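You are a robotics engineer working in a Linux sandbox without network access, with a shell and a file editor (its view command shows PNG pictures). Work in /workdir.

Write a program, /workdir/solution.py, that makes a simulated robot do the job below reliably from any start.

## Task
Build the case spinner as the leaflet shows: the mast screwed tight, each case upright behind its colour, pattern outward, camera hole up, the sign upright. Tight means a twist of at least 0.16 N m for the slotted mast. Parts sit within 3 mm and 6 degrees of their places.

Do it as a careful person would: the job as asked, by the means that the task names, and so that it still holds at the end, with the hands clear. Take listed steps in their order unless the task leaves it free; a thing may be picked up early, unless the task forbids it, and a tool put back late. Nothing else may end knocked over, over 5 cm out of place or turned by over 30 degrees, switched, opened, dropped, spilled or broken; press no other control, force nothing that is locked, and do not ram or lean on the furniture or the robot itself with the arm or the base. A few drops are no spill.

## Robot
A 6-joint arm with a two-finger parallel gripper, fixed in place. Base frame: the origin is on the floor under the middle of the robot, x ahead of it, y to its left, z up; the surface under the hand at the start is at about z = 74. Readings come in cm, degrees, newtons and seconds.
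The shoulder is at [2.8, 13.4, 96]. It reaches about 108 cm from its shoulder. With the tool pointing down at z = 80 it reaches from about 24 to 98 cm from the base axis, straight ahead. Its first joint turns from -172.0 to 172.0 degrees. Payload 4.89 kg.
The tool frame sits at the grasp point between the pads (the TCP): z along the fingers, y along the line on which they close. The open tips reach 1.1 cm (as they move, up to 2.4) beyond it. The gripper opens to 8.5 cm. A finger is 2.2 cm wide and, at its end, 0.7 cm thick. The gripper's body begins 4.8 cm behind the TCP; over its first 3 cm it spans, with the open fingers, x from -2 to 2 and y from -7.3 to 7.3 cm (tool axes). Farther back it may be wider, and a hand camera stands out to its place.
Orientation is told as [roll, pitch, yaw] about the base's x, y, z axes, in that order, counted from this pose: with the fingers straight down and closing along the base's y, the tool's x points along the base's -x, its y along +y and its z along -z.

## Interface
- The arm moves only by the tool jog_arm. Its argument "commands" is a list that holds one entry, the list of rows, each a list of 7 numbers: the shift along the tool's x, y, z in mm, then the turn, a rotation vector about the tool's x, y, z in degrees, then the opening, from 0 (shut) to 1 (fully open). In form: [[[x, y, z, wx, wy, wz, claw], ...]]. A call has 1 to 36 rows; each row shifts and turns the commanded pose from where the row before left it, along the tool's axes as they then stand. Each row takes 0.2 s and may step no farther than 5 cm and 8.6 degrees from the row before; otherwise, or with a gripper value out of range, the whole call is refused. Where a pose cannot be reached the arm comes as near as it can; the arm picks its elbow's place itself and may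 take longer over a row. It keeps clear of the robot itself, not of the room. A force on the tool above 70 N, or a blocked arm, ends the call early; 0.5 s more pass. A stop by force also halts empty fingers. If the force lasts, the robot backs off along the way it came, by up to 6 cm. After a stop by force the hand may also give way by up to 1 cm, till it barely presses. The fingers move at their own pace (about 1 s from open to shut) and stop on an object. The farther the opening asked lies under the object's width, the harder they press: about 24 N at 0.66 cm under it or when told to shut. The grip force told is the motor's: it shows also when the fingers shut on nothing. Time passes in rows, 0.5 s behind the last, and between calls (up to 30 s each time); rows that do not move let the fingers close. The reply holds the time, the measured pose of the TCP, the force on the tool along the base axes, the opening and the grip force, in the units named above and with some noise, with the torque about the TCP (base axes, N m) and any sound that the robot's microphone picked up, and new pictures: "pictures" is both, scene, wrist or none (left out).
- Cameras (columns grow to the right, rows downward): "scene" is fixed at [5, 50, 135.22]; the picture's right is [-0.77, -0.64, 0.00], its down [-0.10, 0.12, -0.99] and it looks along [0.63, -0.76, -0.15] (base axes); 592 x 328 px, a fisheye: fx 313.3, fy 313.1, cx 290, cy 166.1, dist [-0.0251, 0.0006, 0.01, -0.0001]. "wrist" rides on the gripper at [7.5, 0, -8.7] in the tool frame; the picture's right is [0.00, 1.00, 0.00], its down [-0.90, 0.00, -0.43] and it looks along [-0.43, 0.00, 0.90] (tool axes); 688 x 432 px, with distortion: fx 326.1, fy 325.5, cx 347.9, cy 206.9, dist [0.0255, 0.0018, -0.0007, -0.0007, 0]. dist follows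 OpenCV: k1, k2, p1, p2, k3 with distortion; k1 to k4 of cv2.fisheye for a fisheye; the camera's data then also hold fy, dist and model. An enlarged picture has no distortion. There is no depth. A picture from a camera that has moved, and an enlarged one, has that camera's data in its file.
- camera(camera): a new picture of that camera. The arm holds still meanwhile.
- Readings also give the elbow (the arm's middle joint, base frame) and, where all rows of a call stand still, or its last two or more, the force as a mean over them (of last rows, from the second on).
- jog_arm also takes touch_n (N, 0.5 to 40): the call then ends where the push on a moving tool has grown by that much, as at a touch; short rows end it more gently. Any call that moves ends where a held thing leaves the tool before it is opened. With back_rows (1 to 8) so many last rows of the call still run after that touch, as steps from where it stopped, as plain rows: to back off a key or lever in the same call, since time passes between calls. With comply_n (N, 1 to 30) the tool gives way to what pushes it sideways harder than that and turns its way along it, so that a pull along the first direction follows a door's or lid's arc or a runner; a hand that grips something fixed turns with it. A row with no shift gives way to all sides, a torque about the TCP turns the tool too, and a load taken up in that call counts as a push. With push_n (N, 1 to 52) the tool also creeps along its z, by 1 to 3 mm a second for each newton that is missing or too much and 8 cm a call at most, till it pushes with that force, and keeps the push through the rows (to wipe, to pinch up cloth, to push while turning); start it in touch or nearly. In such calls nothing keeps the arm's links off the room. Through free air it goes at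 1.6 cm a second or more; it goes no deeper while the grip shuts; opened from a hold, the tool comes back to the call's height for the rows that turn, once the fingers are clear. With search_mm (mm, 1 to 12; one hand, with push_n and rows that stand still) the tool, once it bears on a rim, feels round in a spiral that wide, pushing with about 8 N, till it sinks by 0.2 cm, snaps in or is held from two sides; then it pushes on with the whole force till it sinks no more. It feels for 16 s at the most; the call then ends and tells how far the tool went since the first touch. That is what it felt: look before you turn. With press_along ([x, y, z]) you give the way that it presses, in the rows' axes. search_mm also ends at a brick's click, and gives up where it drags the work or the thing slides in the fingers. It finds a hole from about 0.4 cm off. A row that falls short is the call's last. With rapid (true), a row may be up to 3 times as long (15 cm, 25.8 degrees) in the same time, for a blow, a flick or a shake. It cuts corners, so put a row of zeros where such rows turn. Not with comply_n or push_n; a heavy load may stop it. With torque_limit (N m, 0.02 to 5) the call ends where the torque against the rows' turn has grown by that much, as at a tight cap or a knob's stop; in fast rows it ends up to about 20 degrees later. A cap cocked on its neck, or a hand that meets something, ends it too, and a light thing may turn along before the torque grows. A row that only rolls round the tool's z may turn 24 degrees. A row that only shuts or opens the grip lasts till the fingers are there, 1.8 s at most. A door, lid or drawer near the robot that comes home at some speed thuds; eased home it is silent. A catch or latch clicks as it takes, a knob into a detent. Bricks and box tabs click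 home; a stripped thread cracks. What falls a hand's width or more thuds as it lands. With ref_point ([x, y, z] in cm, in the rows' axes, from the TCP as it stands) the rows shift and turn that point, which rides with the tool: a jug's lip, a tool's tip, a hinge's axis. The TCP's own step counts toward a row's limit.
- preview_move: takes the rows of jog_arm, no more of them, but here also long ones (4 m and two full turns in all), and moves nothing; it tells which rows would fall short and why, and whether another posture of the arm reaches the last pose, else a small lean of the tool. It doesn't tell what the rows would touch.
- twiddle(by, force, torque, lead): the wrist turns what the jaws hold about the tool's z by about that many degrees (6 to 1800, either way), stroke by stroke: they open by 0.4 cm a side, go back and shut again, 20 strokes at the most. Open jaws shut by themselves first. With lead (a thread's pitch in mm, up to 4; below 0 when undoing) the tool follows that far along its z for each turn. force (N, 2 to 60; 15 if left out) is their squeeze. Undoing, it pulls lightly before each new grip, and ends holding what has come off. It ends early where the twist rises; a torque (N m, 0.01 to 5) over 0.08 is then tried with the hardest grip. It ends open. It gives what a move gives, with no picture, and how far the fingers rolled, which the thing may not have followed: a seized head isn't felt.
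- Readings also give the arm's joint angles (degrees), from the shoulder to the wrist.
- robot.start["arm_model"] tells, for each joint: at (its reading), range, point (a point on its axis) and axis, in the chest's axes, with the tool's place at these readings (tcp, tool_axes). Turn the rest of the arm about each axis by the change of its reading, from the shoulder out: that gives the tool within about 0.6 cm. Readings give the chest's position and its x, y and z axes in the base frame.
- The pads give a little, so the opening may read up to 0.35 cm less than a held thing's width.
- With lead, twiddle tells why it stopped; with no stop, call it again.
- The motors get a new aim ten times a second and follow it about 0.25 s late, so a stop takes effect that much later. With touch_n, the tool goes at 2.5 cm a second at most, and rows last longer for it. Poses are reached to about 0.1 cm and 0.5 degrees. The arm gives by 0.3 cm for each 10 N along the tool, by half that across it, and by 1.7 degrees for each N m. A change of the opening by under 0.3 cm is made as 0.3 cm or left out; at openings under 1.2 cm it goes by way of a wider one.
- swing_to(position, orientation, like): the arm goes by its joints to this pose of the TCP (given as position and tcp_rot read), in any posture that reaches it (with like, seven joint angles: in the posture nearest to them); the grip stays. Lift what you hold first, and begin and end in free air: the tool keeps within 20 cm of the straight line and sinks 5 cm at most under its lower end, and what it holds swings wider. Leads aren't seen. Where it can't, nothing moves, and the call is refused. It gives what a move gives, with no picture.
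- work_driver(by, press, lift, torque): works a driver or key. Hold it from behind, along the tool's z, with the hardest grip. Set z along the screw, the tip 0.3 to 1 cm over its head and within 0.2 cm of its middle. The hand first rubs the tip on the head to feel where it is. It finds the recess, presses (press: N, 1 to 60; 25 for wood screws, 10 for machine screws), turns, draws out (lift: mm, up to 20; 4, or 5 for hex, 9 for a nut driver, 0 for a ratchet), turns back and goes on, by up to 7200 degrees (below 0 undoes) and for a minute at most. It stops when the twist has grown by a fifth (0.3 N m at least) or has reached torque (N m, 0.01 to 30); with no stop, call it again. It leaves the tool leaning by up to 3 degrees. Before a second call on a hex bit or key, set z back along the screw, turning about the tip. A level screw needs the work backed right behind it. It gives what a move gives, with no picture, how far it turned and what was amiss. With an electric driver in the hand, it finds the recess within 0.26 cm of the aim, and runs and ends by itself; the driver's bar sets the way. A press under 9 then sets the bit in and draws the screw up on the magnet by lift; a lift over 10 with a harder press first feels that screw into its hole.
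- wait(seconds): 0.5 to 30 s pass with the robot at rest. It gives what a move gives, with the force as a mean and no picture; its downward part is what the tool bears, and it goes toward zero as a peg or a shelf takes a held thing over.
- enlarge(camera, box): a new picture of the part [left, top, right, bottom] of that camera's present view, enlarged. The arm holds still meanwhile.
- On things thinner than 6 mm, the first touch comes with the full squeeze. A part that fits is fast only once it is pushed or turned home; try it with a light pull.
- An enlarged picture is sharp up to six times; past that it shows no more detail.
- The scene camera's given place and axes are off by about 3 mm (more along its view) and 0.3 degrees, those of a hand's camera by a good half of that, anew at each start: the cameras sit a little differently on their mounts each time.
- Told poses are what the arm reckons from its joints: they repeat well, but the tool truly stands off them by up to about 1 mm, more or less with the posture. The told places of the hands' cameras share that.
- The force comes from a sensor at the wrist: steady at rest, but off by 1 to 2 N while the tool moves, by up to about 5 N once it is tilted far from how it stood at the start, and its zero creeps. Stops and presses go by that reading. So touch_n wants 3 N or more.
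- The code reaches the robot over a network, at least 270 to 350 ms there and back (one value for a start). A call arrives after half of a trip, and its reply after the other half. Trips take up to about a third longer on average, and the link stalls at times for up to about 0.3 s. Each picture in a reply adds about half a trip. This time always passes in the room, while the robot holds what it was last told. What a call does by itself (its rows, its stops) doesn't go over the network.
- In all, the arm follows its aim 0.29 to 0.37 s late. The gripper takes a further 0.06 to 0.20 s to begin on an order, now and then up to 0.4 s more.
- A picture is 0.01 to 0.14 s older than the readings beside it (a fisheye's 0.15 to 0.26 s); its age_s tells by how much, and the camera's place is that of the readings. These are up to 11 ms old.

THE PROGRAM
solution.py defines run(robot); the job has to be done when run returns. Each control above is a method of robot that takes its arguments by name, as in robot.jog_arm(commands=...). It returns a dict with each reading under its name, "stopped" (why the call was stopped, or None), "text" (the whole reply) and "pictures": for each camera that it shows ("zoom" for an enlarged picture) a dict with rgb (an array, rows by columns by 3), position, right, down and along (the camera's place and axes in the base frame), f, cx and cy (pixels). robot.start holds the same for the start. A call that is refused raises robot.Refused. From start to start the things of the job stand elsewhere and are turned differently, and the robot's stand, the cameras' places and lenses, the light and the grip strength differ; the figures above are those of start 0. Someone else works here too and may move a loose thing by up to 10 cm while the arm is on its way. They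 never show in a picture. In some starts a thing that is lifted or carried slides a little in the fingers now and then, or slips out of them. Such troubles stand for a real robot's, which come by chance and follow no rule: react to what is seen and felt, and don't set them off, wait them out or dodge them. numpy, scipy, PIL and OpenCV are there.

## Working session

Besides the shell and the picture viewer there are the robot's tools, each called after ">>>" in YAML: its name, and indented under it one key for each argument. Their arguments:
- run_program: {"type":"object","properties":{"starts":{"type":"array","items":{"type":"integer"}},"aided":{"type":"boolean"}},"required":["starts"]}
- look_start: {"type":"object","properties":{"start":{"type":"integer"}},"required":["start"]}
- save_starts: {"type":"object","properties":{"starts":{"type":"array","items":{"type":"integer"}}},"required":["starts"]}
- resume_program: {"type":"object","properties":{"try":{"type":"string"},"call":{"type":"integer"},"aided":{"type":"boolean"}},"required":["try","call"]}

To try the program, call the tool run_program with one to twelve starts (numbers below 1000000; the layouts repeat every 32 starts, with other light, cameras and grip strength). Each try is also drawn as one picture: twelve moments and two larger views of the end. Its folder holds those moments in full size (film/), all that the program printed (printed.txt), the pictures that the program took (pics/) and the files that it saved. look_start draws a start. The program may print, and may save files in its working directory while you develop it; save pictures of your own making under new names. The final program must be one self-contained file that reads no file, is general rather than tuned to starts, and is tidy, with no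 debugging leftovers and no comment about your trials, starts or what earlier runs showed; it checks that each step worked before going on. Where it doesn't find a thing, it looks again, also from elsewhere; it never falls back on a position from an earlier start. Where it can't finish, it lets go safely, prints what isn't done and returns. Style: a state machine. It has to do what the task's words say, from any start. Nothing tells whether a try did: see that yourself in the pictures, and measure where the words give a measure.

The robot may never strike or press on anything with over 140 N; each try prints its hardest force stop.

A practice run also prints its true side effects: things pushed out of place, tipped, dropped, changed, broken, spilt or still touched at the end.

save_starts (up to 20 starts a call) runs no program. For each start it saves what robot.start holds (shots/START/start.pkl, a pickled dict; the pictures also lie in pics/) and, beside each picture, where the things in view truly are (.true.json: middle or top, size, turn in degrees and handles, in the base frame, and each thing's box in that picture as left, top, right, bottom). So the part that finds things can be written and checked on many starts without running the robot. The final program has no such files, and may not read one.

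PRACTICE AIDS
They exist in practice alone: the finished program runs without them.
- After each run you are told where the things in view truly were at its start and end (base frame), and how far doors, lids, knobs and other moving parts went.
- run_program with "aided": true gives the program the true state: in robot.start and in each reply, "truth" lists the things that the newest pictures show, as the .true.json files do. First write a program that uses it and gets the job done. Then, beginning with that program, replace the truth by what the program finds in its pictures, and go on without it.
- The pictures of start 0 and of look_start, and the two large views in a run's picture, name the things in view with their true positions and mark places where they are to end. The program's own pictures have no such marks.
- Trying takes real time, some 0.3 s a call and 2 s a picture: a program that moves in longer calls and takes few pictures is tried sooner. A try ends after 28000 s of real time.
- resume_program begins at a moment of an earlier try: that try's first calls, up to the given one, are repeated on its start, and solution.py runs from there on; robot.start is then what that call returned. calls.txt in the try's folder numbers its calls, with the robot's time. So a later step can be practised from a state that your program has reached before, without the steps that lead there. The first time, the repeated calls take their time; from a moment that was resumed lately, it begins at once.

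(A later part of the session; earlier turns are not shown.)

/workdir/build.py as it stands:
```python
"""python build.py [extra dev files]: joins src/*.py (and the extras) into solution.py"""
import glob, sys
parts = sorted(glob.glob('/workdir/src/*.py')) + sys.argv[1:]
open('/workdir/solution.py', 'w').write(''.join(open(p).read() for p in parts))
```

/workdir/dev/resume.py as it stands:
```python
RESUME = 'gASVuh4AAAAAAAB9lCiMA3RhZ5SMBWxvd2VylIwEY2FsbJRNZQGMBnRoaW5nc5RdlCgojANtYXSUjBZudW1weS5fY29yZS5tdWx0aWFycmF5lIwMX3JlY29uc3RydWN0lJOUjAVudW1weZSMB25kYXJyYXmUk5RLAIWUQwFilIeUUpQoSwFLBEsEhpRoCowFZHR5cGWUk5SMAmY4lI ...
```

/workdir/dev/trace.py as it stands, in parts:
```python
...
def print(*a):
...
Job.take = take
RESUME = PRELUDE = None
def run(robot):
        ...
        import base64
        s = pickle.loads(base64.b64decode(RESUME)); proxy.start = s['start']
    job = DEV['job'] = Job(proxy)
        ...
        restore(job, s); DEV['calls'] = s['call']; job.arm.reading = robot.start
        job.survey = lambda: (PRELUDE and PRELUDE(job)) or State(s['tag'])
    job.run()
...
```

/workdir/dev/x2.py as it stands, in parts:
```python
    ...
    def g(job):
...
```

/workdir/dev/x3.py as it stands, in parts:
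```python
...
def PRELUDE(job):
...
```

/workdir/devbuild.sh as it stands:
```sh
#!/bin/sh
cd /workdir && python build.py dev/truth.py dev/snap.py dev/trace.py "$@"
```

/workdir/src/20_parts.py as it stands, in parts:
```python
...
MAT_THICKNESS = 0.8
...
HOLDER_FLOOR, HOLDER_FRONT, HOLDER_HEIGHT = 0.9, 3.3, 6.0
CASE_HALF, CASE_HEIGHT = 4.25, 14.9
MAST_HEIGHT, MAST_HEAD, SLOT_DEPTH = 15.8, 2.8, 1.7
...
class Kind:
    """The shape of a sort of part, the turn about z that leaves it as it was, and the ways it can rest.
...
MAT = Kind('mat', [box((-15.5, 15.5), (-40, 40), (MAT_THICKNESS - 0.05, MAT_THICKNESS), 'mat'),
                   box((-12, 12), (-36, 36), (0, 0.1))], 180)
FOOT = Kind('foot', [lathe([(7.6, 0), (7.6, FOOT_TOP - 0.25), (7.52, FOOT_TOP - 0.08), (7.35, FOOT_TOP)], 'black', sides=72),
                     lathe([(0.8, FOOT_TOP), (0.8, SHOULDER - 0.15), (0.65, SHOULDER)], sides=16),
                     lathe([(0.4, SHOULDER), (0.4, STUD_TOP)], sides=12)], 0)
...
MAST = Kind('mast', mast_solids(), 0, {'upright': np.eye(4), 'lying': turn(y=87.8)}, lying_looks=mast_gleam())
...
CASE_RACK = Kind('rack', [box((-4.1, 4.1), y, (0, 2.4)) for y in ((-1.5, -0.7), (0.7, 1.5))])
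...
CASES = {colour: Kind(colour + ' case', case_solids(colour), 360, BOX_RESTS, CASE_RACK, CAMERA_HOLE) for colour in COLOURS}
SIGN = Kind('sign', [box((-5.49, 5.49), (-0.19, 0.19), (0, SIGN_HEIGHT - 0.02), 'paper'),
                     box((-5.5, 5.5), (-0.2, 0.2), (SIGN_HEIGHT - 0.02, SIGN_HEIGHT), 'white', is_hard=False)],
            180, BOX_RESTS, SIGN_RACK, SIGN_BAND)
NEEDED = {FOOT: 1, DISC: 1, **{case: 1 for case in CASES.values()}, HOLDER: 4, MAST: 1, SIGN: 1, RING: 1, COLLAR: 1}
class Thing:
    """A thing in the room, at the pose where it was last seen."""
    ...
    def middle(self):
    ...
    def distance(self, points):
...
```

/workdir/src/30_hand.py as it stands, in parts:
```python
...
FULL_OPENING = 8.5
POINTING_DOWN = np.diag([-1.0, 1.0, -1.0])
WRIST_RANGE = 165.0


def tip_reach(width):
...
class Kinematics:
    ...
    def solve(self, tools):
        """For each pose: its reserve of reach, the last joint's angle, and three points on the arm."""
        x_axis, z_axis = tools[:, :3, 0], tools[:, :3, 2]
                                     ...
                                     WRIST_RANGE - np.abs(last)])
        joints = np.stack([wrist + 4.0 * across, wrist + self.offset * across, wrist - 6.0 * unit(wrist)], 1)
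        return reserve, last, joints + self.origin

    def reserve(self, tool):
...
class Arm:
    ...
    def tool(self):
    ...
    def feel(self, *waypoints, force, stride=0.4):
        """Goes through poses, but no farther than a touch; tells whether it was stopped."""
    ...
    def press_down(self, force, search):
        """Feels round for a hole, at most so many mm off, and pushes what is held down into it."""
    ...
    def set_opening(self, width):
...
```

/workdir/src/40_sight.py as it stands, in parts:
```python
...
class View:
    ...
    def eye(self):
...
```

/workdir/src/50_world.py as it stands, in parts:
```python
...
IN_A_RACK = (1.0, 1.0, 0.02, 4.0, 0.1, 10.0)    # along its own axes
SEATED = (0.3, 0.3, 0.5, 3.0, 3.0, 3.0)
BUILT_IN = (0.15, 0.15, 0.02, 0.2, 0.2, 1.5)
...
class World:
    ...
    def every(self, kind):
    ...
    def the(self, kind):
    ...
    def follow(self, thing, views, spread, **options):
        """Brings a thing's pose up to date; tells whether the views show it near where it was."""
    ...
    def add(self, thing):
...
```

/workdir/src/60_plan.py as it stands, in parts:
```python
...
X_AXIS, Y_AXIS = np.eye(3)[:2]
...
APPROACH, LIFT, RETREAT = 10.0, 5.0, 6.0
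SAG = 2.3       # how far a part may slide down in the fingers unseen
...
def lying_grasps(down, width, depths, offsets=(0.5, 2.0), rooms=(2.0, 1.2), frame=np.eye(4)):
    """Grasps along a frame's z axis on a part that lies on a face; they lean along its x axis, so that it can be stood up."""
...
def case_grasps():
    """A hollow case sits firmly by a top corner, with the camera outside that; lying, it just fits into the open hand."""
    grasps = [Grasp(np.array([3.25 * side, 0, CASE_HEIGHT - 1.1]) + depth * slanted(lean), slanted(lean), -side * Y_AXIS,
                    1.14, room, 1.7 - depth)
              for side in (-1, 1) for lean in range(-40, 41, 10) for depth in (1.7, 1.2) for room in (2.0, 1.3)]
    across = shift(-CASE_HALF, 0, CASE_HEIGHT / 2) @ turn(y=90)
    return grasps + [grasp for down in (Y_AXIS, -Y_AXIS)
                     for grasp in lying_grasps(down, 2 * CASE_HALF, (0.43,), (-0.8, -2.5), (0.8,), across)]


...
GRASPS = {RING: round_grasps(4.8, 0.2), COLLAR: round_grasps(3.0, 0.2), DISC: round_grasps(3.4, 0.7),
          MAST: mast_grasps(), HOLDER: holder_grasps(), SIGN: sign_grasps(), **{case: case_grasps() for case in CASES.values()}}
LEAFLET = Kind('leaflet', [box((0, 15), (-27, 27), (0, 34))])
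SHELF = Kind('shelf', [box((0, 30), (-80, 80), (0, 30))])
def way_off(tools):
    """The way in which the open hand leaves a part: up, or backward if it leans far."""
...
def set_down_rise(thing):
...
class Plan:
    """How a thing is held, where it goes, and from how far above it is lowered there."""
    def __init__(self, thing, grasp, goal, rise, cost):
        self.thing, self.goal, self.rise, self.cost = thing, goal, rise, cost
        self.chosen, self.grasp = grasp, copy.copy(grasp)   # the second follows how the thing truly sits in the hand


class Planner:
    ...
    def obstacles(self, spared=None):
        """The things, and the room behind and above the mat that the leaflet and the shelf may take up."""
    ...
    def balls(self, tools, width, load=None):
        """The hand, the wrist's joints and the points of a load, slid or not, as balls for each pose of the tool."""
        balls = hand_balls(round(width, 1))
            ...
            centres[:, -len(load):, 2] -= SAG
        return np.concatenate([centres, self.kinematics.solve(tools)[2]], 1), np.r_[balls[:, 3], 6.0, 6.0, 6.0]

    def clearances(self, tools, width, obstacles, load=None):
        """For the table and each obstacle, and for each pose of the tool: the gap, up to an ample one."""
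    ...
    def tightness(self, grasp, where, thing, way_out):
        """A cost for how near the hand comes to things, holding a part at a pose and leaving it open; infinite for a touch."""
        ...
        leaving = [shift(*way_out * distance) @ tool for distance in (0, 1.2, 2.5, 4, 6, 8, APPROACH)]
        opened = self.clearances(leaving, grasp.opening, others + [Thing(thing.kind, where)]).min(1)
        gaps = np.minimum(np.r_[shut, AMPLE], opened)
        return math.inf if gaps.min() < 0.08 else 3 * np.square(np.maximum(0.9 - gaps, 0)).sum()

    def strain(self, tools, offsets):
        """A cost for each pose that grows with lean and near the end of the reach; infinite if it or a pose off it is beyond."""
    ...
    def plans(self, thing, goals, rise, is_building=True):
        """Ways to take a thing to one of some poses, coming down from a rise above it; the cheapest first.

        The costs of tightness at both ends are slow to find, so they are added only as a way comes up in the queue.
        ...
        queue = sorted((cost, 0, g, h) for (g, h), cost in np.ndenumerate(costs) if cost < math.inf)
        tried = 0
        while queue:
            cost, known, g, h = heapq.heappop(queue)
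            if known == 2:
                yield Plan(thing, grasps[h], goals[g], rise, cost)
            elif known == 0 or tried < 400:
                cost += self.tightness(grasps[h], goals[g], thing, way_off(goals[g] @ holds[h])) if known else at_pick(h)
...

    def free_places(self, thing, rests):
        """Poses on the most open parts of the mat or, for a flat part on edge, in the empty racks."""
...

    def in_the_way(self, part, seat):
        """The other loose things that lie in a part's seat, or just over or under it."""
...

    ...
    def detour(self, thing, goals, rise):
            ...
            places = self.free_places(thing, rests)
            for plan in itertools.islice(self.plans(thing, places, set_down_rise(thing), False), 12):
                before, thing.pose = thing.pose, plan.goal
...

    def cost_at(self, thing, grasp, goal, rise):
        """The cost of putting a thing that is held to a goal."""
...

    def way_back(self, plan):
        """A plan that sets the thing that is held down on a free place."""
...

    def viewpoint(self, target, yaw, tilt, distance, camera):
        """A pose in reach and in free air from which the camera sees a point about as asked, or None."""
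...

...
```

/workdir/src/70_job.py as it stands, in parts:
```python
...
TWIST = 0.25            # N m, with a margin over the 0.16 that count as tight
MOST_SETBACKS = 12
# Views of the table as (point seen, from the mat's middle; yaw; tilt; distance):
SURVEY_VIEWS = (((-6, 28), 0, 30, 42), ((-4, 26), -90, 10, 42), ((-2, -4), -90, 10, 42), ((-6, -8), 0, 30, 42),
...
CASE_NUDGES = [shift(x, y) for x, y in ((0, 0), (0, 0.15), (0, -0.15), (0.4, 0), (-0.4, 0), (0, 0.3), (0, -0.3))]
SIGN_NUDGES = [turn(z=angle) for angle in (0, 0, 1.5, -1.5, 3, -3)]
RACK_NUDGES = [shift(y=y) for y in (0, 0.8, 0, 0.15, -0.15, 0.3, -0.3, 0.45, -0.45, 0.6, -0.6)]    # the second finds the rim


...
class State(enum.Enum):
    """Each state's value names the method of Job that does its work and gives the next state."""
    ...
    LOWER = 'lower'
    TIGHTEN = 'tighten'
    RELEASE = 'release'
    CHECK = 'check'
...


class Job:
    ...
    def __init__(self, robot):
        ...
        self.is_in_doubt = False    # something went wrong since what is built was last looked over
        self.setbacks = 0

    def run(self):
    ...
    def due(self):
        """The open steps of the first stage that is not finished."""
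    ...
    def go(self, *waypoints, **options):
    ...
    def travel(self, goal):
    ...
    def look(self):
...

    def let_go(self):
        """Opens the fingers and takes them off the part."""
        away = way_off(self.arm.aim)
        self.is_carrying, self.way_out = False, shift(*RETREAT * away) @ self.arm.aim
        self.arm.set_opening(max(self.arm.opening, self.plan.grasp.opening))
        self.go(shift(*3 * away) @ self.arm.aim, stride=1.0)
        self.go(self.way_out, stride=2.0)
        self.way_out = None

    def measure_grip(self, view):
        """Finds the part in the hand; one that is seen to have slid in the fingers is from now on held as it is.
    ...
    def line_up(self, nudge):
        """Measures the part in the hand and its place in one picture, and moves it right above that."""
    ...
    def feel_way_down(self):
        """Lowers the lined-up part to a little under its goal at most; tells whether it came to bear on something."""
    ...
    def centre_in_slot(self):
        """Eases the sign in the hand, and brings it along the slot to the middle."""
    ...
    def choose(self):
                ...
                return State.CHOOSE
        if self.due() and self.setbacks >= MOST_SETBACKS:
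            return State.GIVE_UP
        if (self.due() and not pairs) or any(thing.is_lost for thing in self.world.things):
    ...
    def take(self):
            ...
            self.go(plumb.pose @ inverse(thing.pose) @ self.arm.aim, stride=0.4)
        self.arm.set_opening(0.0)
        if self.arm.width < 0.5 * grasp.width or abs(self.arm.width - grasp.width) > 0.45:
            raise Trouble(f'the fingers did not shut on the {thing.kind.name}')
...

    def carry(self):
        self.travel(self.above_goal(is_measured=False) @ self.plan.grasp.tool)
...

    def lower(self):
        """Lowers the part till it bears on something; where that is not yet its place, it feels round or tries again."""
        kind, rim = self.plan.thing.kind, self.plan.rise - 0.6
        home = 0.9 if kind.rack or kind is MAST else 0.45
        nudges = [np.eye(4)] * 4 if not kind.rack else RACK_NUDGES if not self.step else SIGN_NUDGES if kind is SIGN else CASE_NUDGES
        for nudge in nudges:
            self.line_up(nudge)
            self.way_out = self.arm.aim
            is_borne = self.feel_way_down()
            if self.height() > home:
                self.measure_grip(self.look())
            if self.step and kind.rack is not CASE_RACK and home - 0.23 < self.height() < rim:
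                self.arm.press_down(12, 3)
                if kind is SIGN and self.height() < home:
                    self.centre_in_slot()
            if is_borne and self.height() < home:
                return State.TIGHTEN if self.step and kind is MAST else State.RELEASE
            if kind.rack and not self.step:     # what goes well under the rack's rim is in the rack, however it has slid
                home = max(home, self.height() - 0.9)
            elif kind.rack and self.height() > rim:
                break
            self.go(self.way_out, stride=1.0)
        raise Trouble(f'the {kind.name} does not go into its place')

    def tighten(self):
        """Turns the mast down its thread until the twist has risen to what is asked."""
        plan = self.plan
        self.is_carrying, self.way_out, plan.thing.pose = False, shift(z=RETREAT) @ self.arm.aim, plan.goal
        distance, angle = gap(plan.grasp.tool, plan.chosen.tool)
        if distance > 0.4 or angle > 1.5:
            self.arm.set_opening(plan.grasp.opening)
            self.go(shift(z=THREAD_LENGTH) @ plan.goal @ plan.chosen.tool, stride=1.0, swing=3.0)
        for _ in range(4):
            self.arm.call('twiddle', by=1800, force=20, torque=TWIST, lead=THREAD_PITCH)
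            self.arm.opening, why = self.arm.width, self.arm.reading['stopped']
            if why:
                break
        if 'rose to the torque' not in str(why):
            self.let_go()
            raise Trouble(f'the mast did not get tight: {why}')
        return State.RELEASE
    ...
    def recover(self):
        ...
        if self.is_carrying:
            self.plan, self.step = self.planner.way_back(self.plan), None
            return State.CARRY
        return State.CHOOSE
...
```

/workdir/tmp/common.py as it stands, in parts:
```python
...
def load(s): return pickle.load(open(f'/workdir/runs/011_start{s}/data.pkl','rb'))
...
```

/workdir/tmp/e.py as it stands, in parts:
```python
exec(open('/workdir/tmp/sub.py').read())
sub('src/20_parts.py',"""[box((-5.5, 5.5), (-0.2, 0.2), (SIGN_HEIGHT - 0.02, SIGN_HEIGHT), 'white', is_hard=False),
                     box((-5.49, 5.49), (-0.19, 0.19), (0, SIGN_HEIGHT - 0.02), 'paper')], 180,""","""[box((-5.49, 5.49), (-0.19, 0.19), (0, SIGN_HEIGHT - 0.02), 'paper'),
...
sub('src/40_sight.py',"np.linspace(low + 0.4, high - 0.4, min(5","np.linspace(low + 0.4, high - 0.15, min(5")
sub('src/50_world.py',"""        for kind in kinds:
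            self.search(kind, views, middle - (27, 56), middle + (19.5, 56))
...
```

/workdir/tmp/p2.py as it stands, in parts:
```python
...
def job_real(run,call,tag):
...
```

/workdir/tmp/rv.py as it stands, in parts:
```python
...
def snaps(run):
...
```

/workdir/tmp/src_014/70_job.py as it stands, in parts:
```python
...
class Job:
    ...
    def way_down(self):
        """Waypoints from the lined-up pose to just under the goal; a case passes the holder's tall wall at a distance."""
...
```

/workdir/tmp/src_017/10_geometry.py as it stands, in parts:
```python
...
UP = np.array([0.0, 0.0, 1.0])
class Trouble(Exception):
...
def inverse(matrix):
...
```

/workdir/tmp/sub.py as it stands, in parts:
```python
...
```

View /workdir/tmp/a.png

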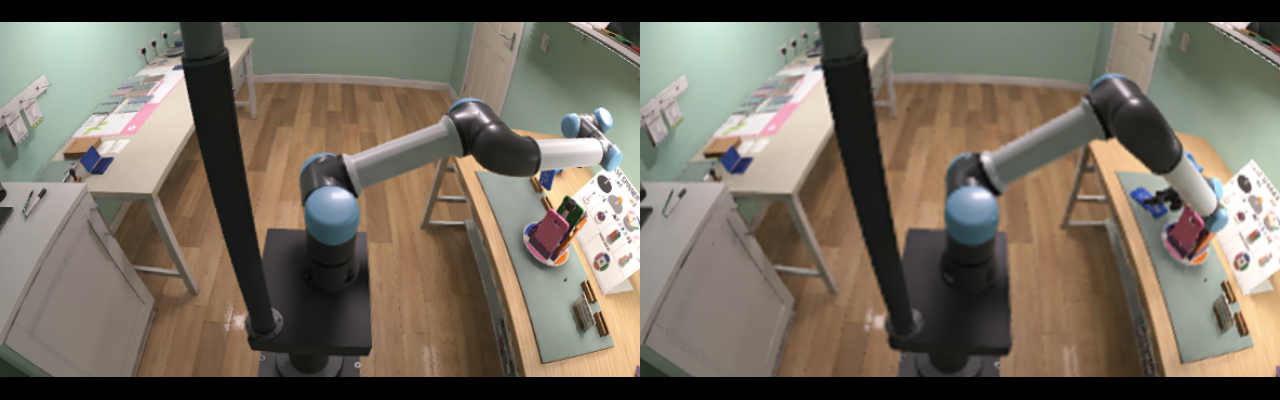

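```bash
cd /workdir && cat > tmp/ed.py <<'EOF'
exec(open('/workdir/tmp/sub.py').read())
sub('src/30_hand.py', '''and three points on the arm."""''', '''and points along the wrist and the forearm."""''')
sub('src/30_hand.py', '''        joints = np.stack([wrist + 4.0 * across, wrist + self.offset * across, wrist - 6.0 * unit(wrist)], 1)
        return reserve, last, joints + self.origin
''', '''        along = np.minimum(self.fore, (self.fore ** 2 - self.upper ** 2 + span ** 2) / (2 * span))[:, None]
        to_elbow = unit(np.sqrt(np.abs(self.fore ** 2 - along ** 2)) * np.cross(unit(wrist), across) - along * unit(wrist))
        points = [y * across for y in (-2, 3, 8, self.offset)] + [self.offset * across + link * self.link / 2]
        points += [to_elbow * distance for distance in (5, 10, 15, 20, 25)]
        return reserve, last, np.stack(points, 1) + (wrist + self.origin)[:, None]
''')
sub('src/30_hand.py', '''WRIST_RANGE = 165.0
''', '''WRIST_RANGE = 165.0
ARM_RADIUS = 5.3
''')
sub('src/60_plan.py', '''"""The hand, the wrist's joints and the points of a load, slid or not, as balls for each pose of the tool."""''',
 '''"""The hand, the arm's near end and the points of a load, slid or not, as balls for each pose of the tool."""''')
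sub('src/60_plan.py', '''        return np.concatenate([centres, self.kinematics.solve(tools)[2]], 1), np.r_[balls[:, 3], 6.0, 6.0, 6.0]
''', '''        arm = self.kinematics.solve(tools)[2]
        return np.concatenate([centres, arm], 1), np.r_[balls[:, 3], np.full(arm.shape[1], ARM_RADIUS)]
''')
sub('src/60_plan.py', '''    """A hollow case sits firmly by a top corner, with the camera outside that; lying, it just fits into the open hand."""
''', '''    """A hollow case sits firmly by a top corner, with the camera outside that.

    Lying hollow up it is taken by a side wall; lying pattern up it just fits into the open hand.
    """
''')
sub('src/60_plan.py', '''    across = shift(-CASE_HALF, 0, CASE_HEIGHT / 2) @ turn(y=90)
    return grasps + [grasp for down in (Y_AXIS, -Y_AXIS)
                     for grasp in lying_grasps(down, 2 * CASE_HALF, (0.43,), (-0.8, -2.5), (0.8,), across)]
''', '''    left, right = (shift(x, 0, CASE_HEIGHT / 2) @ turn(y=90) for x in (-CASE_HALF, CASE_HALF - CASE_WALL))
    grasps += [grasp for wall in (left, right) for grasp in lying_grasps(-Y_AXIS, CASE_WALL, (0.2,), (-0.3,), frame=wall)]
    return grasps + lying_grasps(Y_AXIS, 2 * CASE_HALF, (0.25,), (-0.8, -2.5), (0.8,), left)
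''')
sub('src/20_parts.py', '''CASE_HALF, CASE_HEIGHT = 4.25, 14.9''', '''CASE_HALF, CASE_HEIGHT, CASE_WALL = 4.25, 14.9, 0.2''')
sub('src/60_plan.py', '''LEAFLET = Kind(''', '''CASE_SHELL = Kind('shell', [box((-CASE_HALF, CASE_HALF), (-0.58, -0.38), (0, CASE_HEIGHT)),
                            *(box((-CASE_HALF, CASE_HALF), (-0.58, 0.58), (z, z + CASE_WALL)) for z in (0, CASE_HEIGHT - CASE_WALL)),
                            *(box((x, x + CASE_WALL), (-0.58, 0.58), (0, CASE_HEIGHT)) for x in (-CASE_HALF, CASE_HALF - CASE_WALL))])
LEAFLET = Kind(''')
sub('src/60_plan.py', '''        opened = self.clearances(leaving, grasp.opening, others + [Thing(thing.kind, where)]).min(1)
''', '''        itself = Thing(CASE_SHELL if thing.kind.rack is CASE_RACK else thing.kind, where)
        opened = self.clearances(leaving, grasp.opening, others + [itself]).min(1)
''')
sub('src/60_plan.py', '''follows how the thing truly sits in the hand
''', '''follows how the thing truly sits in the hand
        self.can_regrip = thing.kind.rack is not None and grasp.can_build
''')
old=open('/workdir/src/60_plan.py').read()
a=old.index('    def free_places('); b=old.index('    def in_the_way(')
sub('src/60_plan.py', old[a:b], '''    def open_places(self, thing, attitude):
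        """Poses with an attitude on the most open parts of the mat."""
        mat, chosen = self.world.the(MAT), []
        spots = carry(mat.pose, np.mgrid[-10:8.1:2, -34:34.1:2, 1:2].reshape(3, -1).T * (1, 1, MAT_THICKNESS))
        room = np.min([other.distance(spots + height * UP) for other in self.obstacles(thing) if other is not mat
                       for height in (0.5, 3)], axis=0)
        radius = np.linalg.norm(carry(attitude, thing.kind.corners)[:, :2], axis=1).max()
        for i in np.argsort(0.3 * np.maximum(13 - room, 0) + 0.01 * np.linalg.norm(spots - thing.middle, axis=1)):
            if len(chosen) < 5 and room[i] > radius + 0.9 and all(math.dist(spots[i], spots[j]) > 5 for j in chosen):
                chosen.append(i)
        return [shift(*spots[i]) @ turn(z=yaw) @ attitude for i in chosen for yaw in range(0, 360, 30)]

    def free_places(self, thing, rests):
        """Poses in which a thing can be left: on the open mat or, for a flat part on edge, in the empty racks."""
        racks = [rack.pose for rack in self.world.every(thing.kind.rack)
                 if all(other.distance(carry(rack.pose, 2 * UP)) > 1.5 for other in self.obstacles(thing) if other.kind in NEEDED)]
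        places = []
        for attitude in (thing.kind.rests[rest] for rest in rests):
            if Thing(thing.kind, attitude).is_on_edge:
                places += [rack @ turn(z=yaw) @ attitude for rack in racks for yaw in (0, 180)]
            else:
                places += self.open_places(thing, attitude)
        return places

''')
old=open('/workdir/src/60_plan.py').read()
a=old.index('    def way_back('); b=old.index('    def viewpoint(')
sub('src/60_plan.py', old[a:b], '''    def way_down(self, plan, places, shunned=None):
        """A plan that sets the thing that is held down on one of some places, upright if that is not a rest to be shunned."""
        thing, rise = plan.thing, set_down_rise(plan.thing)
        dislikes = [10 if rest == shunned else 5 * (rest != 'upright') for rest in (Thing(thing.kind, goal).rest for goal in places)]
        for grasp in (plan.grasp, plan.chosen):
            costs = np.add([self.cost_at(thing, grasp, goal, rise) for goal in places], dislikes)
            if (costs < math.inf).any():
                other = Plan(thing, plan.chosen, places[costs.argmin()], rise, costs.min())
                other.grasp = copy.copy(grasp)
                return other
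        raise Trouble(f'there is no place to set the {thing.kind.name} down')

''')
sub('src/70_job.py', '''MOST_SETBACKS = 12
''', '''MOST_SETBACKS, MOST_PLANS = 14, 70
''')
sub('src/70_job.py', '''RACK_NUDGES = [shift(y=y) for y in (0, 0.8, 0, 0.15, -0.15, 0.3, -0.3, 0.45, -0.45, 0.6, -0.6)]    # the second finds the rim
''', '''RACK_NUDGES = [shift(y=y) for y in (0, 0.15, -0.15, 0.3, -0.3, 0.45, -0.45)]
''')
sub('src/70_job.py', '''    TIGHTEN = 'tighten'
''', '''    REGRIP = 'regrip'
    TIGHTEN = 'tighten'
''')
sub('src/70_job.py', '''        self.setbacks = 0
''', '''        self.setbacks = self.plans_made = 0
''')
sub('src/70_job.py', '''        if self.due() and self.setbacks >= MOST_SETBACKS:
''', '''        self.plans_made += 1
        if self.due() and (self.setbacks >= MOST_SETBACKS or self.plans_made > MOST_PLANS):
''')
sub('src/70_job.py', '''        away = way_off(self.arm.aim)
        self.is_carrying, self.way_out = False, shift(*RETREAT * away) @ self.arm.aim
        self.arm.set_opening(max(self.arm.opening, self.plan.grasp.opening))
''', '''        away = way_off(self.arm.aim)
        self.is_carrying, self.way_out = False, shift(*RETREAT * away) @ self.arm.aim
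        self.arm.set_opening(max(self.arm.opening, self.plan.grasp.opening))
        if self.plan.grasp.opening > FULL_OPENING:     # what just fits into the hand clings to it, and is stripped off by its rack
            self.go(shift(*2.2 * unit(away * (1, 1, 0))) @ self.arm.aim, stride=0.5)
''')
old=open('/workdir/src/70_job.py').read()
a=old.index('    def lower('); b=old.index('    def tighten(')
sub('src/70_job.py', old[a:b], '''    def lower(self):
        """Lowers the part till it bears on something; where that is not yet its place, it feels round or tries again."""
        plan, kind = self.plan, self.plan.thing.kind
        home, rim = 0.9 if kind.rack or kind is MAST else 0.45, plan.rise - 0.6
        is_flat = Thing(kind, plan.goal).is_on_edge
        nudges = [np.eye(4)] * 4 if not is_flat else RACK_NUDGES if not self.step else SIGN_NUDGES if kind is SIGN else CASE_NUDGES
        for attempt, nudge in enumerate(nudges):
            self.line_up(nudge)
            self.way_out = self.arm.aim
            is_borne = self.feel_way_down()
            if self.height() > home:
                self.measure_grip(self.look())
            if self.step and kind.rack is not CASE_RACK and home - 0.23 < self.height() < rim:
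                self.arm.press_down(12, 3)
                if kind is SIGN and self.height() < home:
                    self.centre_in_slot()
            height = self.height()
            if is_borne and (height < home or (attempt > 1 and not self.step and not is_flat)):
                return State.TIGHTEN if self.step and kind is MAST else State.RELEASE
            self.go(self.way_out, stride=1.0)
            if is_flat and (height > rim or not is_borne or (plan.can_regrip and self.arm.width < plan.grasp.width - 0.15)):
                break
        if plan.can_regrip:
            return State.REGRIP
        raise Trouble(f'the {kind.name} does not go into its place')

    def regrip(self):
        """Stands a flat part that may have slid on the mat, where the opened fingers keep it upright, and takes it anew."""
        plan, thing = self.plan, self.plan.thing
        plan.can_regrip, self.way_out = False, None
        stand = self.planner.way_down(plan, self.planner.open_places(thing, thing.kind.rests['upright']))
        self.travel(shift(z=stand.rise + SAG) @ stand.goal @ stand.grasp.tool)
        self.way_out = self.arm.aim
        if not self.arm.feel(shift(z=-SAG) @ stand.goal @ stand.grasp.tool, force=4, stride=0.2):
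            raise Trouble(f'the {thing.kind.name} does not reach the mat')
        self.is_carrying, thing.pose, plan.grasp = False, stand.goal, copy.copy(plan.chosen)
        for _ in range(2):
            self.arm.set_opening(plan.grasp.opening)
            self.go(thing.pose @ plan.grasp.tool, stride=0.5, swing=3.0)
            self.shut_on_part()
            self.world.follow(thing, [self.look()], PROPPED, frame=thing.pose, reaches=(1.2, 0.6, 0.3, 0.12))
        self.lift(self.arm.tool)
        return State.CARRY

''')
old=open('/workdir/src/70_job.py').read()
a=old.index("        self.arm.set_opening(0.0)\n        if self.arm.width < 0.5"); b=old.index('    def carry(')
sub('src/70_job.py', old[a:b], '''        self.shut_on_part()
        self.lift(view.tool)
        return State.CARRY

''')
sub('src/70_job.py', '''    def let_go(self):''', '''    def shut_on_part(self):
        thing, width = self.plan.thing, self.plan.grasp.width
        self.arm.set_opening(0.0)
        if self.arm.width < 0.5 * width or abs(self.arm.width - width) > 0.45:
            raise Trouble(f'the fingers did not shut on the {thing.kind.name}')

    def lift(self, seen_from):
        """Notes how the part was last seen to sit between the fingers, and lifts it."""
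        grasp = self.plan.grasp
        off = inverse(seen_from) @ self.plan.thing.pose @ grasp.tool
        grasp.tool = grasp.tool @ shift(-off[0, 3], 0, -off[2, 3])
        self.is_carrying, self.way_out = True, None
        self.go(shift(z=LIFT) @ self.arm.aim, stride=0.8)

    def let_go(self):''')
sub('src/70_job.py', '''            self.plan, self.step = self.planner.way_back(self.plan), None
''', '''            thing = self.plan.thing
            shunned = None if self.step else Thing(thing.kind, self.plan.goal).rest
            self.plan, self.step = self.planner.way_down(self.plan, self.planner.free_places(thing, thing.kind.rests), shunned), None
''')
sub('src/50_world.py', '''SEATED = (''', '''PROPPED = (1.0, 0.1, 0.02, 0.5, 0.1, 0.5)       # on edge between the fingers, along its own axes
SEATED = (''')
EOF
python tmp/ed.py && cat dev/snap.py && python build.py && OMP_NUM_THREADS=1 timeout 500 python tmp/p2.py 1 16
```

```text
import pickle, builtins, time as _time, traceback
KINDS = dict(mat=MAT, foot=FOOT, ring=RING, collar=COLLAR, disc=DISC, mast=MAST, holder=HOLDER, peg=MAST_PEG, crack=CASE_RACK, srack=SIGN_RACK, sign=SIGN, **CASES)
def kind_key(k): return [n for n in KINDS if KINDS[n] is k][0]
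def snapshot(job):
    T = job.world.things
    ix = lambda t: T.index(t) if t in T else None
    p = job.plan
    return dict(things=[(kind_key(t.kind), t.pose.copy(), ix(t.base), t.is_lost) for t in T], parts=[ix(s.part) for s in job.steps],
                cam=(job.camera.mount, job.camera.error, job.camera.tint), carrying=job.is_carrying, way_out=job.way_out, step=job.steps.index(job.step) if job.step else None,
                plan=None if p is None or ix(p.thing) is None else (ix(p.thing), dict(vars(p.grasp)), p.goal, p.rise, p.cost),
                arm=(job.arm.aim, job.arm.offset, job.arm.opening), told=job.arm.told, width=job.arm.width, time=job.arm.reading['time'])
def restore(job, s):
    T = job.world.things; T[:] = [Thing(KINDS[k], p) for k, p, _, _ in s['things']]
    for t, (_, _, b, lost) in zip(T, s['things']): t.base, t.is_lost = (None if b is None else T[b]), lost
    for st, i in zip(job.steps, s['parts']): st.part = None if i is None else T[i]
    job.camera.mount, job.camera.error, job.camera.tint = s['cam']
    job.is_carrying, job.way_out, job.step = s['carrying'], s['way_out'], None if s['step'] is None else job.steps[s['step']]
    if s['plan']:
        g = Grasp.__new__(Grasp); vars(g).update(s['plan'][1]); job.plan = Plan(T[s['plan'][0]], g, *s['plan'][2:])
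    job.arm.aim, job.arm.offset, job.arm.opening = s['arm']
upright c4.8 45>45 r3 0s | STEP c0.8 10>10 r3 1s
case [-3. 32.] back 342  its back c4.3 20>20 r3 1s | upright c5.0 35>55 r3 0s | STEP c0.9 10>10 r3 1s
Done: the blue case in its holder
Done: the blue case in its holder
case [-3. 18.] front 53 !!there is no way to put the blue case in its holder
Done: the blue case in its holder
Done: the blue case in its holder
case [ 2. 24.] front 77 its front c4.7 20>20 r3 1s | upright c4.5 35>55 r3 0s | STEP c0.8 10>10 r3 1s
case [-0. 21.] back 347 !!there is no way to put the blue case in its holder
Done: the blue case in its holder
Done: the blue case in its holder
Done: the blue case in its holder
Done: the blue case in its holder
```

```bash
cd /workdir && cat > tmp/q.py <<'EOF'
exec(open('/workdir/tmp/p2.py').read().split("if __name__=='__main__':\n    rng")[0])
for run,call,xy,rest,yaw in (('017_start130',384,(-3,18),'on its front',53),('017_start130',384,(0,21),'on its back',347)):
    job=job_real(run,call,'choose'); W=job.world; th=W.the(CASES['blue']); P=job.planner
    print(W.the(FOOT).middle, [(t.kind.name,(t.middle-W.the(FOOT).middle)[:2].round()) for t in W.things if t.base is None and t.kind not in (MAT,FOOT)])
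    th.pose=shift(*W.the(FOOT).middle[:2]+xy,74.8)@turn(z=yaw)@th.kind.rests[rest]
    G=GRASPS[th.kind]; picks=th.pose@np.array([g.tool for g in G]); c=P.strain(picks,[LIFT*UP,-APPROACH*picks[:,:3,2]])
    T=np.array([P.tightness(g,th.pose,th,-p[:3,2]) if x<np.inf else np.inf for g,p,x in zip(G,picks,c)])
    print((c<np.inf).sum(),(T<np.inf).sum(), sorted({round(angle_between(p[:3,2],-UP)) for p,t in zip(picks,T) if t<np.inf}))
    pl=P.free_places(th,[rest]); print(len(pl),[(p[:2,3]).round() for p in pl[::12]])
    for p in itertools.islice(P.plans(th,pl,3.5,False),14): print(round(p.cost,2),Thing(th.kind,p.goal).middle[:2].round(),round(heading(p.goal[:3,2])),end='; ')
    print()
EOF
OMP_NUM_THREADS=1 python tmp/q.py
```

```text
[74.64  6.51 78.37] [('rack', array([11., 32.])), ('rack', array([ 11., -20.])), ('rack', array([12., 20.])), ('rack', array([ 11., -32.])), ('sign', array([  3., -28.])), ('rack', array([  3., -28.])), ('blue case', array([-12.,  20.]))]
72 54 [0, 20, 35, 45, 55]
60 [array([69., 36.]), array([71., 42.]), array([65., 40.]), array([67., 46.]), array([65., -6.])]
4.73 [ 65. -13.] -30; 4.73 [67. 39.] 30; 4.74 [65. 33.] 30; 4.74 [71. 35.] 30; 4.75 [69. 29.] 30; 4.75 [69. 29.] 0; 4.76 [71. 35.] 0; 4.76 [65. 33.] 0; 4.77 [ 65. -13.] 0; 4.77 [ 65. -13.] -30; 4.77 [67. 39.] 30; 4.77 [ 65. -13.] -30; 4.78 [67. 39.] 0; 4.78 [ 65. -13.] -30; 
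[74.64  6.51 78.37] [('rack', array([11., 32.])), ('rack', array([ 11., -20.])), ('rack', array([12., 20.])), ('rack', array([ 11., -32.])), ('sign', array([  3., -28.])), ('rack', array([  3., -28.])), ('blue case', array([-12.,  20.]))]
34 20 [0, 20, 35, 45]
60 [array([71., 23.]), array([71., 29.]), array([65., 21.]), array([65., 27.]), array([67., 33.])]
4.32 [67. 41.] 30; 4.33 [65. 35.] 30; 4.33 [71. 37.] 30; 4.34 [67. 41.] 30; 4.34 [67. 41.] 30; 4.35 [65. 29.] 0; 4.35 [71. 31.] 30; 4.35 [65. 35.] 30; 4.35 [71. 31.] 0; 4.35 [65. 29.] 30; 4.35 [71. 37.] 30; 4.35 [65. 35.] 30; 4.35 [71. 37.] 30; 4.35 [67. 41.] 30; 
```

```bash
cd /workdir && cat > tmp/ed.py <<'EOF'
exec(open('/workdir/tmp/sub.py').read())
sub('src/60_plan.py', '''"""Ways to take a thing to one of some poses, coming down from a rise above it; the cheapest first.
''', '''"""The best way to take a thing to each of some poses, coming down from a rise above it; the cheapest first.
''')
sub('src/60_plan.py', '''        tried = 0
        while queue:
            cost, known, g, h = heapq.heappop(queue)
            if known == 2:
                yield Plan(thing, grasps[h], goals[g], rise, cost)
''', '''        tried, served = 0, set()
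        while queue:
            cost, known, g, h = heapq.heappop(queue)
            if g in served:
                continue
            if known == 2:
                served.add(g)
                yield Plan(thing, grasps[h], goals[g], rise, cost)
''')
sub('src/60_plan.py', '''itertools.islice(self.plans(thing, places, set_down_rise(thing), False), 12):''', '''self.plans(thing, places, set_down_rise(thing), False):''')
EOF
python tmp/ed.py && python build.py && (OMP_NUM_THREADS=1 timeout 550 python tmp/p2.py 1 60 | grep -v Done > tmp/o1.txt & OMP_NUM_THREADS=1 timeout 550 python tmp/p1.py 9 16 20 25 2 3 21 26 28 29 1 5 6 14 15 27 13 > tmp/o2.txt; wait); cat tmp/o1.txt; grep -v Done tmp/o2.txt
```

```text
upright c4.8 45>45 r3 0s | STEP c0.8 10>10 r3 1s
case [-3. 32.] back 342  its back c4.3 20>20 r3 1s | upright c5.0 35>55 r3 0s | STEP c0.9 10>10 r3 1s
case [-3. 18.] front 53 its front c4.9 20>20 r3 1s | upright c4.8 35>55 r3 4s | STEP c1.1 10>10 r4 1s
case [ 2. 24.] front 77 its front c4.7 20>20 r3 1s | upright c4.5 35>55 r3 0s | STEP c0.8 10>10 r3 1s
case [-0. 21.] back 347  its back c4.4 20>20 r3 1s | upright c5.0 35>55 r3 3s | STEP c1.3 0>0 r4 1s
case [ -3. -34.] back 350  its back c4.4 0>0 r3 1s | upright c4.6 45>45 r3 0s | STEP c0.8 0>0 r3 0s
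case [-1. 25.] back 217  its back c4.4 0>0 r3 1s | upright c4.4 35>55 r3 0s | STEP c0.9 10>10 r3 1s
case [-8. 20.] front 90 its front c4.7 20>20 r3 1s | upright c4.6 35>55 r3 0s | STEP c1.1 10>10 r3 1s
case [-12.  15.] front 48 its front c4.8 20>20 r3 1s | upright c4.9 35>55 r3 0s | STEP c0.8 10>10 r3 1s
case [-5. 13.] back 139  its back c4.3 0>0 r3 0s | upright c4.6 45>45 r3 0s | STEP c0.8 0>0 r3 0s
case [ 6. 12.] front 59 its front c6.1 45>45 r3 1s | upright c5.5 35>55 r3 2s | STEP c1.1 10>10 r3 1s
sign [-0. 31.] back 272  its back c5.1 0>0 r3 1s |  left end c4.1 45>45 r3 0s | STEP c2.3 45>45 r3 0s
sign [ 6. 12.] back 159 !!there is no way to put the sign in the slot
sign [ 4. 34.] back 71  its back c4.9 0>0 r3 1s | right end c4.0 45>45 r3 0s | STEP c2.0 45>45 r3 0s
case [-8. 15.] front 78 its front c4.7 20>20 r3 1s | upright c4.6 35>55 r3 0s | STEP c1.1 10>10 r3 1s
9 17s ri3.2 ~co3.3 di0.4 co3.0 ma0.0 ho1.2/15 ho1.4/15 ho1.6/15 ho2.5/15c pi0.7/10 gr1.1/10 or2.1/10 ~bl1.9/40 bl1.4/10c si0.5
16 14s ri3.2 di0.4 co3.4 ma0.0 ho1.1/15 ho1.3/15 ho2.4/15 ho2.4/15 gr0.7/10 pi0.9c or1.7/10c ~bl1.9/40 bl1.6/10 si0.5
20 15s missing collar ri3.2 ~ho0.9 di0.4 co3.1 ma0.0 ho1.1/15 ho1.3/15 ho2.4/15 ho2.5/15 gr0.6/10 pi0.7c or2.4/20c ~bl2.3/40 bl1.5 si0.5
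25 12s ri3.3 di0.4 co3.3 ma0.0 ho1.0/15 ho1.4/15 ho2.1/15c ho2.3/15 gr0.7/10 pi0.9c or1.7/10 ~bl1.9/40c bl1.6/10 si0.5
2 10s ri3.2 di0.4 co3.4 ~ma2.9/55 ma0.0r ho1.2/15 ho1.4/15 ho2.4/15 ~ho2.8/55 ho3.4/30 pi0.5 gr0.7c or0.8 bl1.1/10 si0.4
3 14s ri3.2 ~ma1.7/13 di0.5 co3.2 ~ma2.1/55 ma0.0 ho1.3/15 ho1.3/15 ho2.3/15 ho2.5/15 pi0.6 bl0.7 gr0.7 or0.8 si0.4
21 11s ri3.2 di0.4 co3.3 ~ma4.3/55 ma0.0 ho1.1/15 ho1.4/15 ho1.8/15 ho2.4/15 gr0.5 pi0.6 bl0.8 or0.8 si0.2
26 12s ri3.2 di0.4 co3.3 ~ma1.8/17 ~ma1.7/55 ma0.0 ho1.1/15 ho1.3/15 ho2.3/15 ho2.5/15 gr0.5 pi0.6 bl0.8 or0.8 si0.2
28 11s ri3.2 ~ma3.6/55 di0.4r co3.3 ma0.0 ho1.3/15 ho1.5/15 ho2.4/15 ~ho2.4/35 ho3.5/30 or0.7/10 pi0.7 gr0.8 bl2.2/10 si0.4
29 12s ri3.2 di0.4 co3.4 ~ma1.8/17 ~ma1.8/55 ma0.0 ho1.2/15 ho1.4/15 ho1.8/15 ~ho2.4/35 ~ho1.9/45 ho2.2/15 or0.6 bl0.7 pi0.7 gr0.8 si0.2
1 9s ri3.2 di0.4 co3.2 ma0.0 ho1.2/15 ho1.3/15 ho2.4/15 ~ho2.5/35 ~ho2.0/45 ho2.3/15 gr0.5 pi0.6 or0.8 bl0.9 si0.5
5 11s ri3.2 di0.4 co3.3 ma0.0 ho1.3/15 ho1.4/15 ho2.4/15 ~ho2.5/35 ~ho2.0/45 ho2.3/15 bl0.6/10 or0.7c pi0.7 gr0.8 si0.5
6 9s ri3.2 di0.4 co3.3 ma0.0 ho1.1/15 ho1.4/15 ho2.3/15 ~ho2.6/55 ~ho2.0/45 ho2.2/15 gr0.5 pi0.7 bl0.8 or0.8 si0.4
14 9s ri3.2 di0.4 co3.3 ma0.0 ho1.1/15 ho1.5/15 ho1.7/15 ~ho2.5/35 ho3.5/30 gr0.5 pi0.6 bl0.8 or0.8 si0.5
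15 13s ri3.2 di0.4 co3.3 ma0.0 ho1.3/15 ho1.2/15 ho2.4/15 ~ho2.4/35 ~ho2.2/60 ho2.4/15 pi0.5 gr0.7c or0.8 bl1.1/10c si0.4
27 10s ri3.2 di0.4 co3.3 ma0.0 ho1.3/15 ho1.5/15 ~ho3.0/55 ~ho2.0/45 ho2.1/15 ~ho3.7/45 ~ho1.9/45 ho2.3/15 or0.6 pi0.7 gr0.8 bl0.9 si0.5
13 13s ri3.2 di0.5 co3.5 ma0.0 ho1.3/15 ho1.6/15 ho2.3/15 ho2.6/15 gr0.6 or0.7 pi0.7 bl0.8 si0.5
```

```bash
cd /workdir && cat > tmp/mk.py <<'EOF'
"""mk.py RUN:CALL:TAG[:PRELUDE] ...: writes dev/resume.py"""
import sys,pickle,base64,os
out=[]
for a in sys.argv[1:]:
    run,call,tag,*pre=a.split(':'); call=int(call); S=[]
    with open(f'/workdir/runs/{run}/snaps.pkl','rb') as f:
        while True:
            try: S.append(pickle.load(f))
            except EOFError: break
    s=[s for s in S if s['call']==call and s['tag']==tag]
    if not s: print([(s['call'],s['tag']) for s in S if abs(s['call']-call)<12]); continue
    s=s[0]; st=S[0].get('start')
    if st is None:
        st=pickle.load(open(f"/workdir/shots/{run.split('start')[1]}/start.pkl",'rb'))
        st={k:v for k,v in st.items() if k not in('truth',)}
        st['pictures']={c:{k:v for k,v in p.items() if k!='rgb'} for c,p in st['pictures'].items()}
    s['start']=st; s['pre']=pre; out.append(s)
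open('/workdir/dev/resume.py','w').write('RESUME = %r\n'%base64.b64encode(pickle.dumps(out)).decode())
EOF
cat > tmp/ed.py <<'EOF'
exec(open('/workdir/tmp/sub.py').read())
sub('dev/trace.py', "s = pickle.loads(base64.b64decode(RESUME)); proxy.start", "s = min(pickle.loads(base64.b64decode(RESUME)), key=lambda s: abs(s['time'] - robot.start['time'])); proxy.start")
sub('dev/trace.py', "(PRELUDE and PRELUDE(job)) or", "(s['pre'] and eval(s['pre'][0])(job)) or")
sub('dev/trace.py', "RESUME = PRELUDE = None", "RESUME = None")
EOF
python tmp/ed.py; python tmp/mk.py 017_start137:357:lower 017_start130:384:choose 023_start137:367:choose && ./devbuild.sh dev/resume.py
```

```text
[(361, 'search'), (364, 'look'), (366, 'look'), (368, 'look'), (368, 'choose'), (371, 'look'), (376, 'look')]
```

```bash
cd /workdir && python tmp/mk.py 017_start137:357:lower 017_start130:384:choose 023_start137:368:choose && ./devbuild.sh dev/resume.py
```

```text
(no output)
```

>>> resume_program:
  try: "017_start137"
  call: 357
  aided: true

```text
start 137: the program ran to its end; ended at 1530 s after 217 calls; force stops 0; side effects: designer blue on the floor; picture: runs/024_start137/film.png
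truly, at the start (base frame, cm): wide bearing ring middle [66.4, 14.5, 75.2], turned 175.0 degrees; small collar middle [80.0, 22.4, 75.2], turned 79.0 degrees; case holder middle [67.8, -17.4, 77.8], turned 125.0 degrees; orange flower case middle [90.8, 31.5, 82.3], turned -90.0 degrees; case holder middle [75.2, -7.5, 77.8], turned -4.0 degrees; green star case middle [90.8, -20.5, 82.3], turned -90.0 degrees; case holder middle [60.8, -16.3, 77.0], turned -90.0 degrees; blue dragon case middle [90.8, 43.5, 82.3], turned -90.0 degrees; case holder middle [78.0, -23.0, 77.8], turned -58.0 degrees; pink dotted case middle [90.8, -8.5, 82.3], turned -90.0 degrees; spinner disc middle [72.8, 41.0, 76.1], turned 55.0 degrees; shop sign middle [83.0, -16.5, 77.8], turned -90.0 degrees; slotted mast middle [83.0, -2.5, 82.7], turned -90.0 degrees; spinner foot middle [79.5, 11.5, 78.4], turned -90.0 degrees; spinner work mat middle [79.5, 11.5, 75.6], turned -90.0 degrees
truly, at the end (base frame, cm): case holder middle [76.6, 16.5, 80.3], turned -150.0 degrees; orange flower case middle [82.6, 6.2, 85.7], turned 30.0 degrees; case holder middle [82.5, 6.5, 80.3], turned 30.0 degrees; green star case middle [84.8, 14.8, 85.8], turned 121.0 degrees; case holder middle [84.5, 14.5, 80.3], turned 121.0 degrees; blue dragon case middle [61.1, -28.9, 0.6], turned -55.0 degrees; case holder middle [74.6, 8.5, 80.3], turned -59.0 degrees; pink dotted case middle [74.3, 8.3, 85.8], turned -59.0 degrees; spinner disc middle [79.5, 11.5, 78.2], turned 31.0 degrees; shop sign middle [83.0, -16.5, 77.8], turned -90.0 degrees; slotted mast middle [79.5, 11.5, 88.4], turned -90.0 degrees
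Trouble in state LOWER: the blue case does not go into its place
Trouble in state REGRIP: the fingers did not shut on the blue case
Trouble in state REACH: the blue case is not where it was
Trouble in state SEARCH: the blue case cannot be found
Trouble in state SEARCH: the blue case cannot be found
Trouble in state SEARCH: the blue case cannot be found
Trouble in state SEARCH: the blue case cannot be found
Trouble in state SEARCH: the blue case cannot be found
Trouble in state SEARCH: the blue case cannot be found
Trouble in state SEARCH: the blue case cannot be found
Trouble in state SEARCH: the blue case cannot be found
Trouble in state SEARCH: the blue case cannot be found
Trouble in state SEARCH: the blue case cannot be found
Trouble in state SEARCH: the blue case cannot be found
Not done: the blue case in its holder, the sign in the slot
```

>>> resume_program:
  try: "017_start130"
  call: 384
  aided: true

```text
start 130: the program ran to its end; ended at 1199 s after 81 calls; force stops 0; side effects: none; picture: runs/025_start130/film.png
truly, at the start (base frame, cm): wide bearing ring middle [61.0, 8.6, 75.2], turned -158.0 degrees; small collar middle [70.4, 17.9, 75.2], turned -69.0 degrees; case holder middle [68.8, -33.4, 77.8], turned -7.0 degrees; orange flower case middle [85.8, 26.5, 82.3], turned -90.0 degrees; case holder middle [61.2, -24.9, 77.8], turned 47.0 degrees; green star case middle [85.8, -25.5, 82.3], turned -90.0 degrees; case holder middle [54.5, -9.3, 74.9], turned 85.0 degrees; blue dragon case middle [85.8, 38.5, 82.3], turned -90.0 degrees; case holder middle [73.1, -21.7, 77.8], turned 89.0 degrees; pink dotted case middle [85.8, -13.5, 82.3], turned -90.0 degrees; spinner disc middle [63.2, 33.7, 76.1], turned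 115.0 degrees; shop sign middle [78.0, -21.5, 77.8], turned -90.0 degrees; slotted mast middle [76.6, -5.5, 76.2], turned 174.0 degrees; spinner foot middle [74.5, 6.5, 78.4], turned -90.0 degrees; spinner work mat middle [74.5, 6.5, 75.6], turned -90.0 degrees
truly, at the end (base frame, cm): small collar middle [74.5, 6.5, 79.9], turned -9.0 degrees; case holder middle [74.4, 0.7, 80.3], turned 0.0 degrees; orange flower case middle [80.6, 6.4, 85.8], turned 89.0 degrees; case holder middle [74.6, 12.3, 80.3], turned 180.0 degrees; green star case middle [74.5, 12.7, 85.8], turned 180.0 degrees; case holder middle [68.7, 6.6, 80.3], turned -91.0 degrees; blue dragon case middle [68.4, 6.6, 85.8], turned -91.0 degrees; case holder middle [80.3, 6.5, 80.3], turned 89.0 degrees; pink dotted case middle [74.5, 0.4, 85.8], turned 0.0 degrees; spinner disc middle [74.5, 6.5, 78.2], turned 89.0 degrees; shop sign middle [74.4, 6.5, 97.7], turned 31.0 degrees; slotted mast middle [74.5, 6.5, 88.4], turned -149.0 degrees; spinner work mat middle [74.5, 6.5, 75.6], turned -90.0 degrees; leaflet middle [104.0, 6.5, 87.3], turned -90.0 degrees; small pink argyle case middle [102.3, 1.9, 143.4], turned -92.0 degrees
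The case spinner is built.
```

>>> resume_program:
  try: "023_start137"
  call: 368
  aided: true

```text
start 137: the program ran to its end; ended at 2159 s after 432 calls; force stops 0; side effects: designer blue is still touched; picture: runs/026_start137/film.png
truly, at the start (base frame, cm): wide bearing ring middle [66.4, 14.5, 75.2], turned 175.0 degrees; small collar middle [80.0, 22.4, 75.2], turned 79.0 degrees; case holder middle [67.8, -17.4, 77.8], turned 125.0 degrees; orange flower case middle [90.8, 31.5, 82.3], turned -90.0 degrees; case holder middle [75.2, -7.5, 77.8], turned -4.0 degrees; green star case middle [90.8, -20.5, 82.3], turned -90.0 degrees; case holder middle [60.8, -16.3, 77.0], turned -90.0 degrees; blue dragon case middle [90.8, 43.5, 82.3], turned -90.0 degrees; case holder middle [78.0, -23.0, 77.8], turned -58.0 degrees; pink dotted case middle [90.8, -8.5, 82.3], turned -90.0 degrees; spinner disc middle [72.8, 41.0, 76.1], turned 55.0 degrees; shop sign middle [83.0, -16.5, 77.8], turned -90.0 degrees; slotted mast middle [83.0, -2.5, 82.7], turned -90.0 degrees; spinner foot middle [79.5, 11.5, 78.4], turned -90.0 degrees; spinner work mat middle [79.5, 11.5, 75.6], turned -90.0 degrees
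truly, at the end (base frame, cm): orange flower case middle [82.4, 6.2, 85.7], turned 29.0 degrees; green star case middle [84.9, 14.5, 85.8], turned 119.0 degrees; blue dragon case middle [81.5, -35.0, 107.6], turned -27.0 degrees; shop sign middle [83.0, -16.5, 77.8], turned -90.0 degrees; slotted mast middle [79.5, 11.5, 88.4], turned -90.0 degrees; purple t-shirt middle [111.8, -46.7, 78.4], its own corners (two of the hem, then the upper outer ends) [[121.2, -45.9, 74.3], [110.8, -48.6, 74.2], [119.9, -33.8, 75.2], [118.7, -52.7, 74.1]], the middle of its top edge [100.8, -43.5, 74.4], 12% lying open
Trouble in state REACH: the blue case is not where it was
Trouble in state TAKE: the fingers did not shut on the blue case
Trouble in state LOWER: the blue case does not go into its place
No longer in its place: the orange case in its holder
No longer in its place: the green case in its holder
Trouble in state REACH: the blue case is not where it was
Trouble in state SEARCH: the blue case cannot be found
Trouble in state SEARCH: the blue case cannot be found
Trouble in state SEARCH: the blue case cannot be found
Trouble in state SEARCH: the blue case cannot be found
Trouble in state SEARCH: the blue case cannot be found
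No longer in its place: the green case in its holder
Trouble in state REACH: the blue case is not where it was
Trouble in state SEARCH: the blue case cannot be found
Trouble in state SEARCH: the blue case cannot be found
Trouble in state SEARCH: the blue case cannot be found
Trouble in state SEARCH: the blue case cannot be found
Not done: the blue case in its holder, the orange case in its holder, the sign in the slot
```

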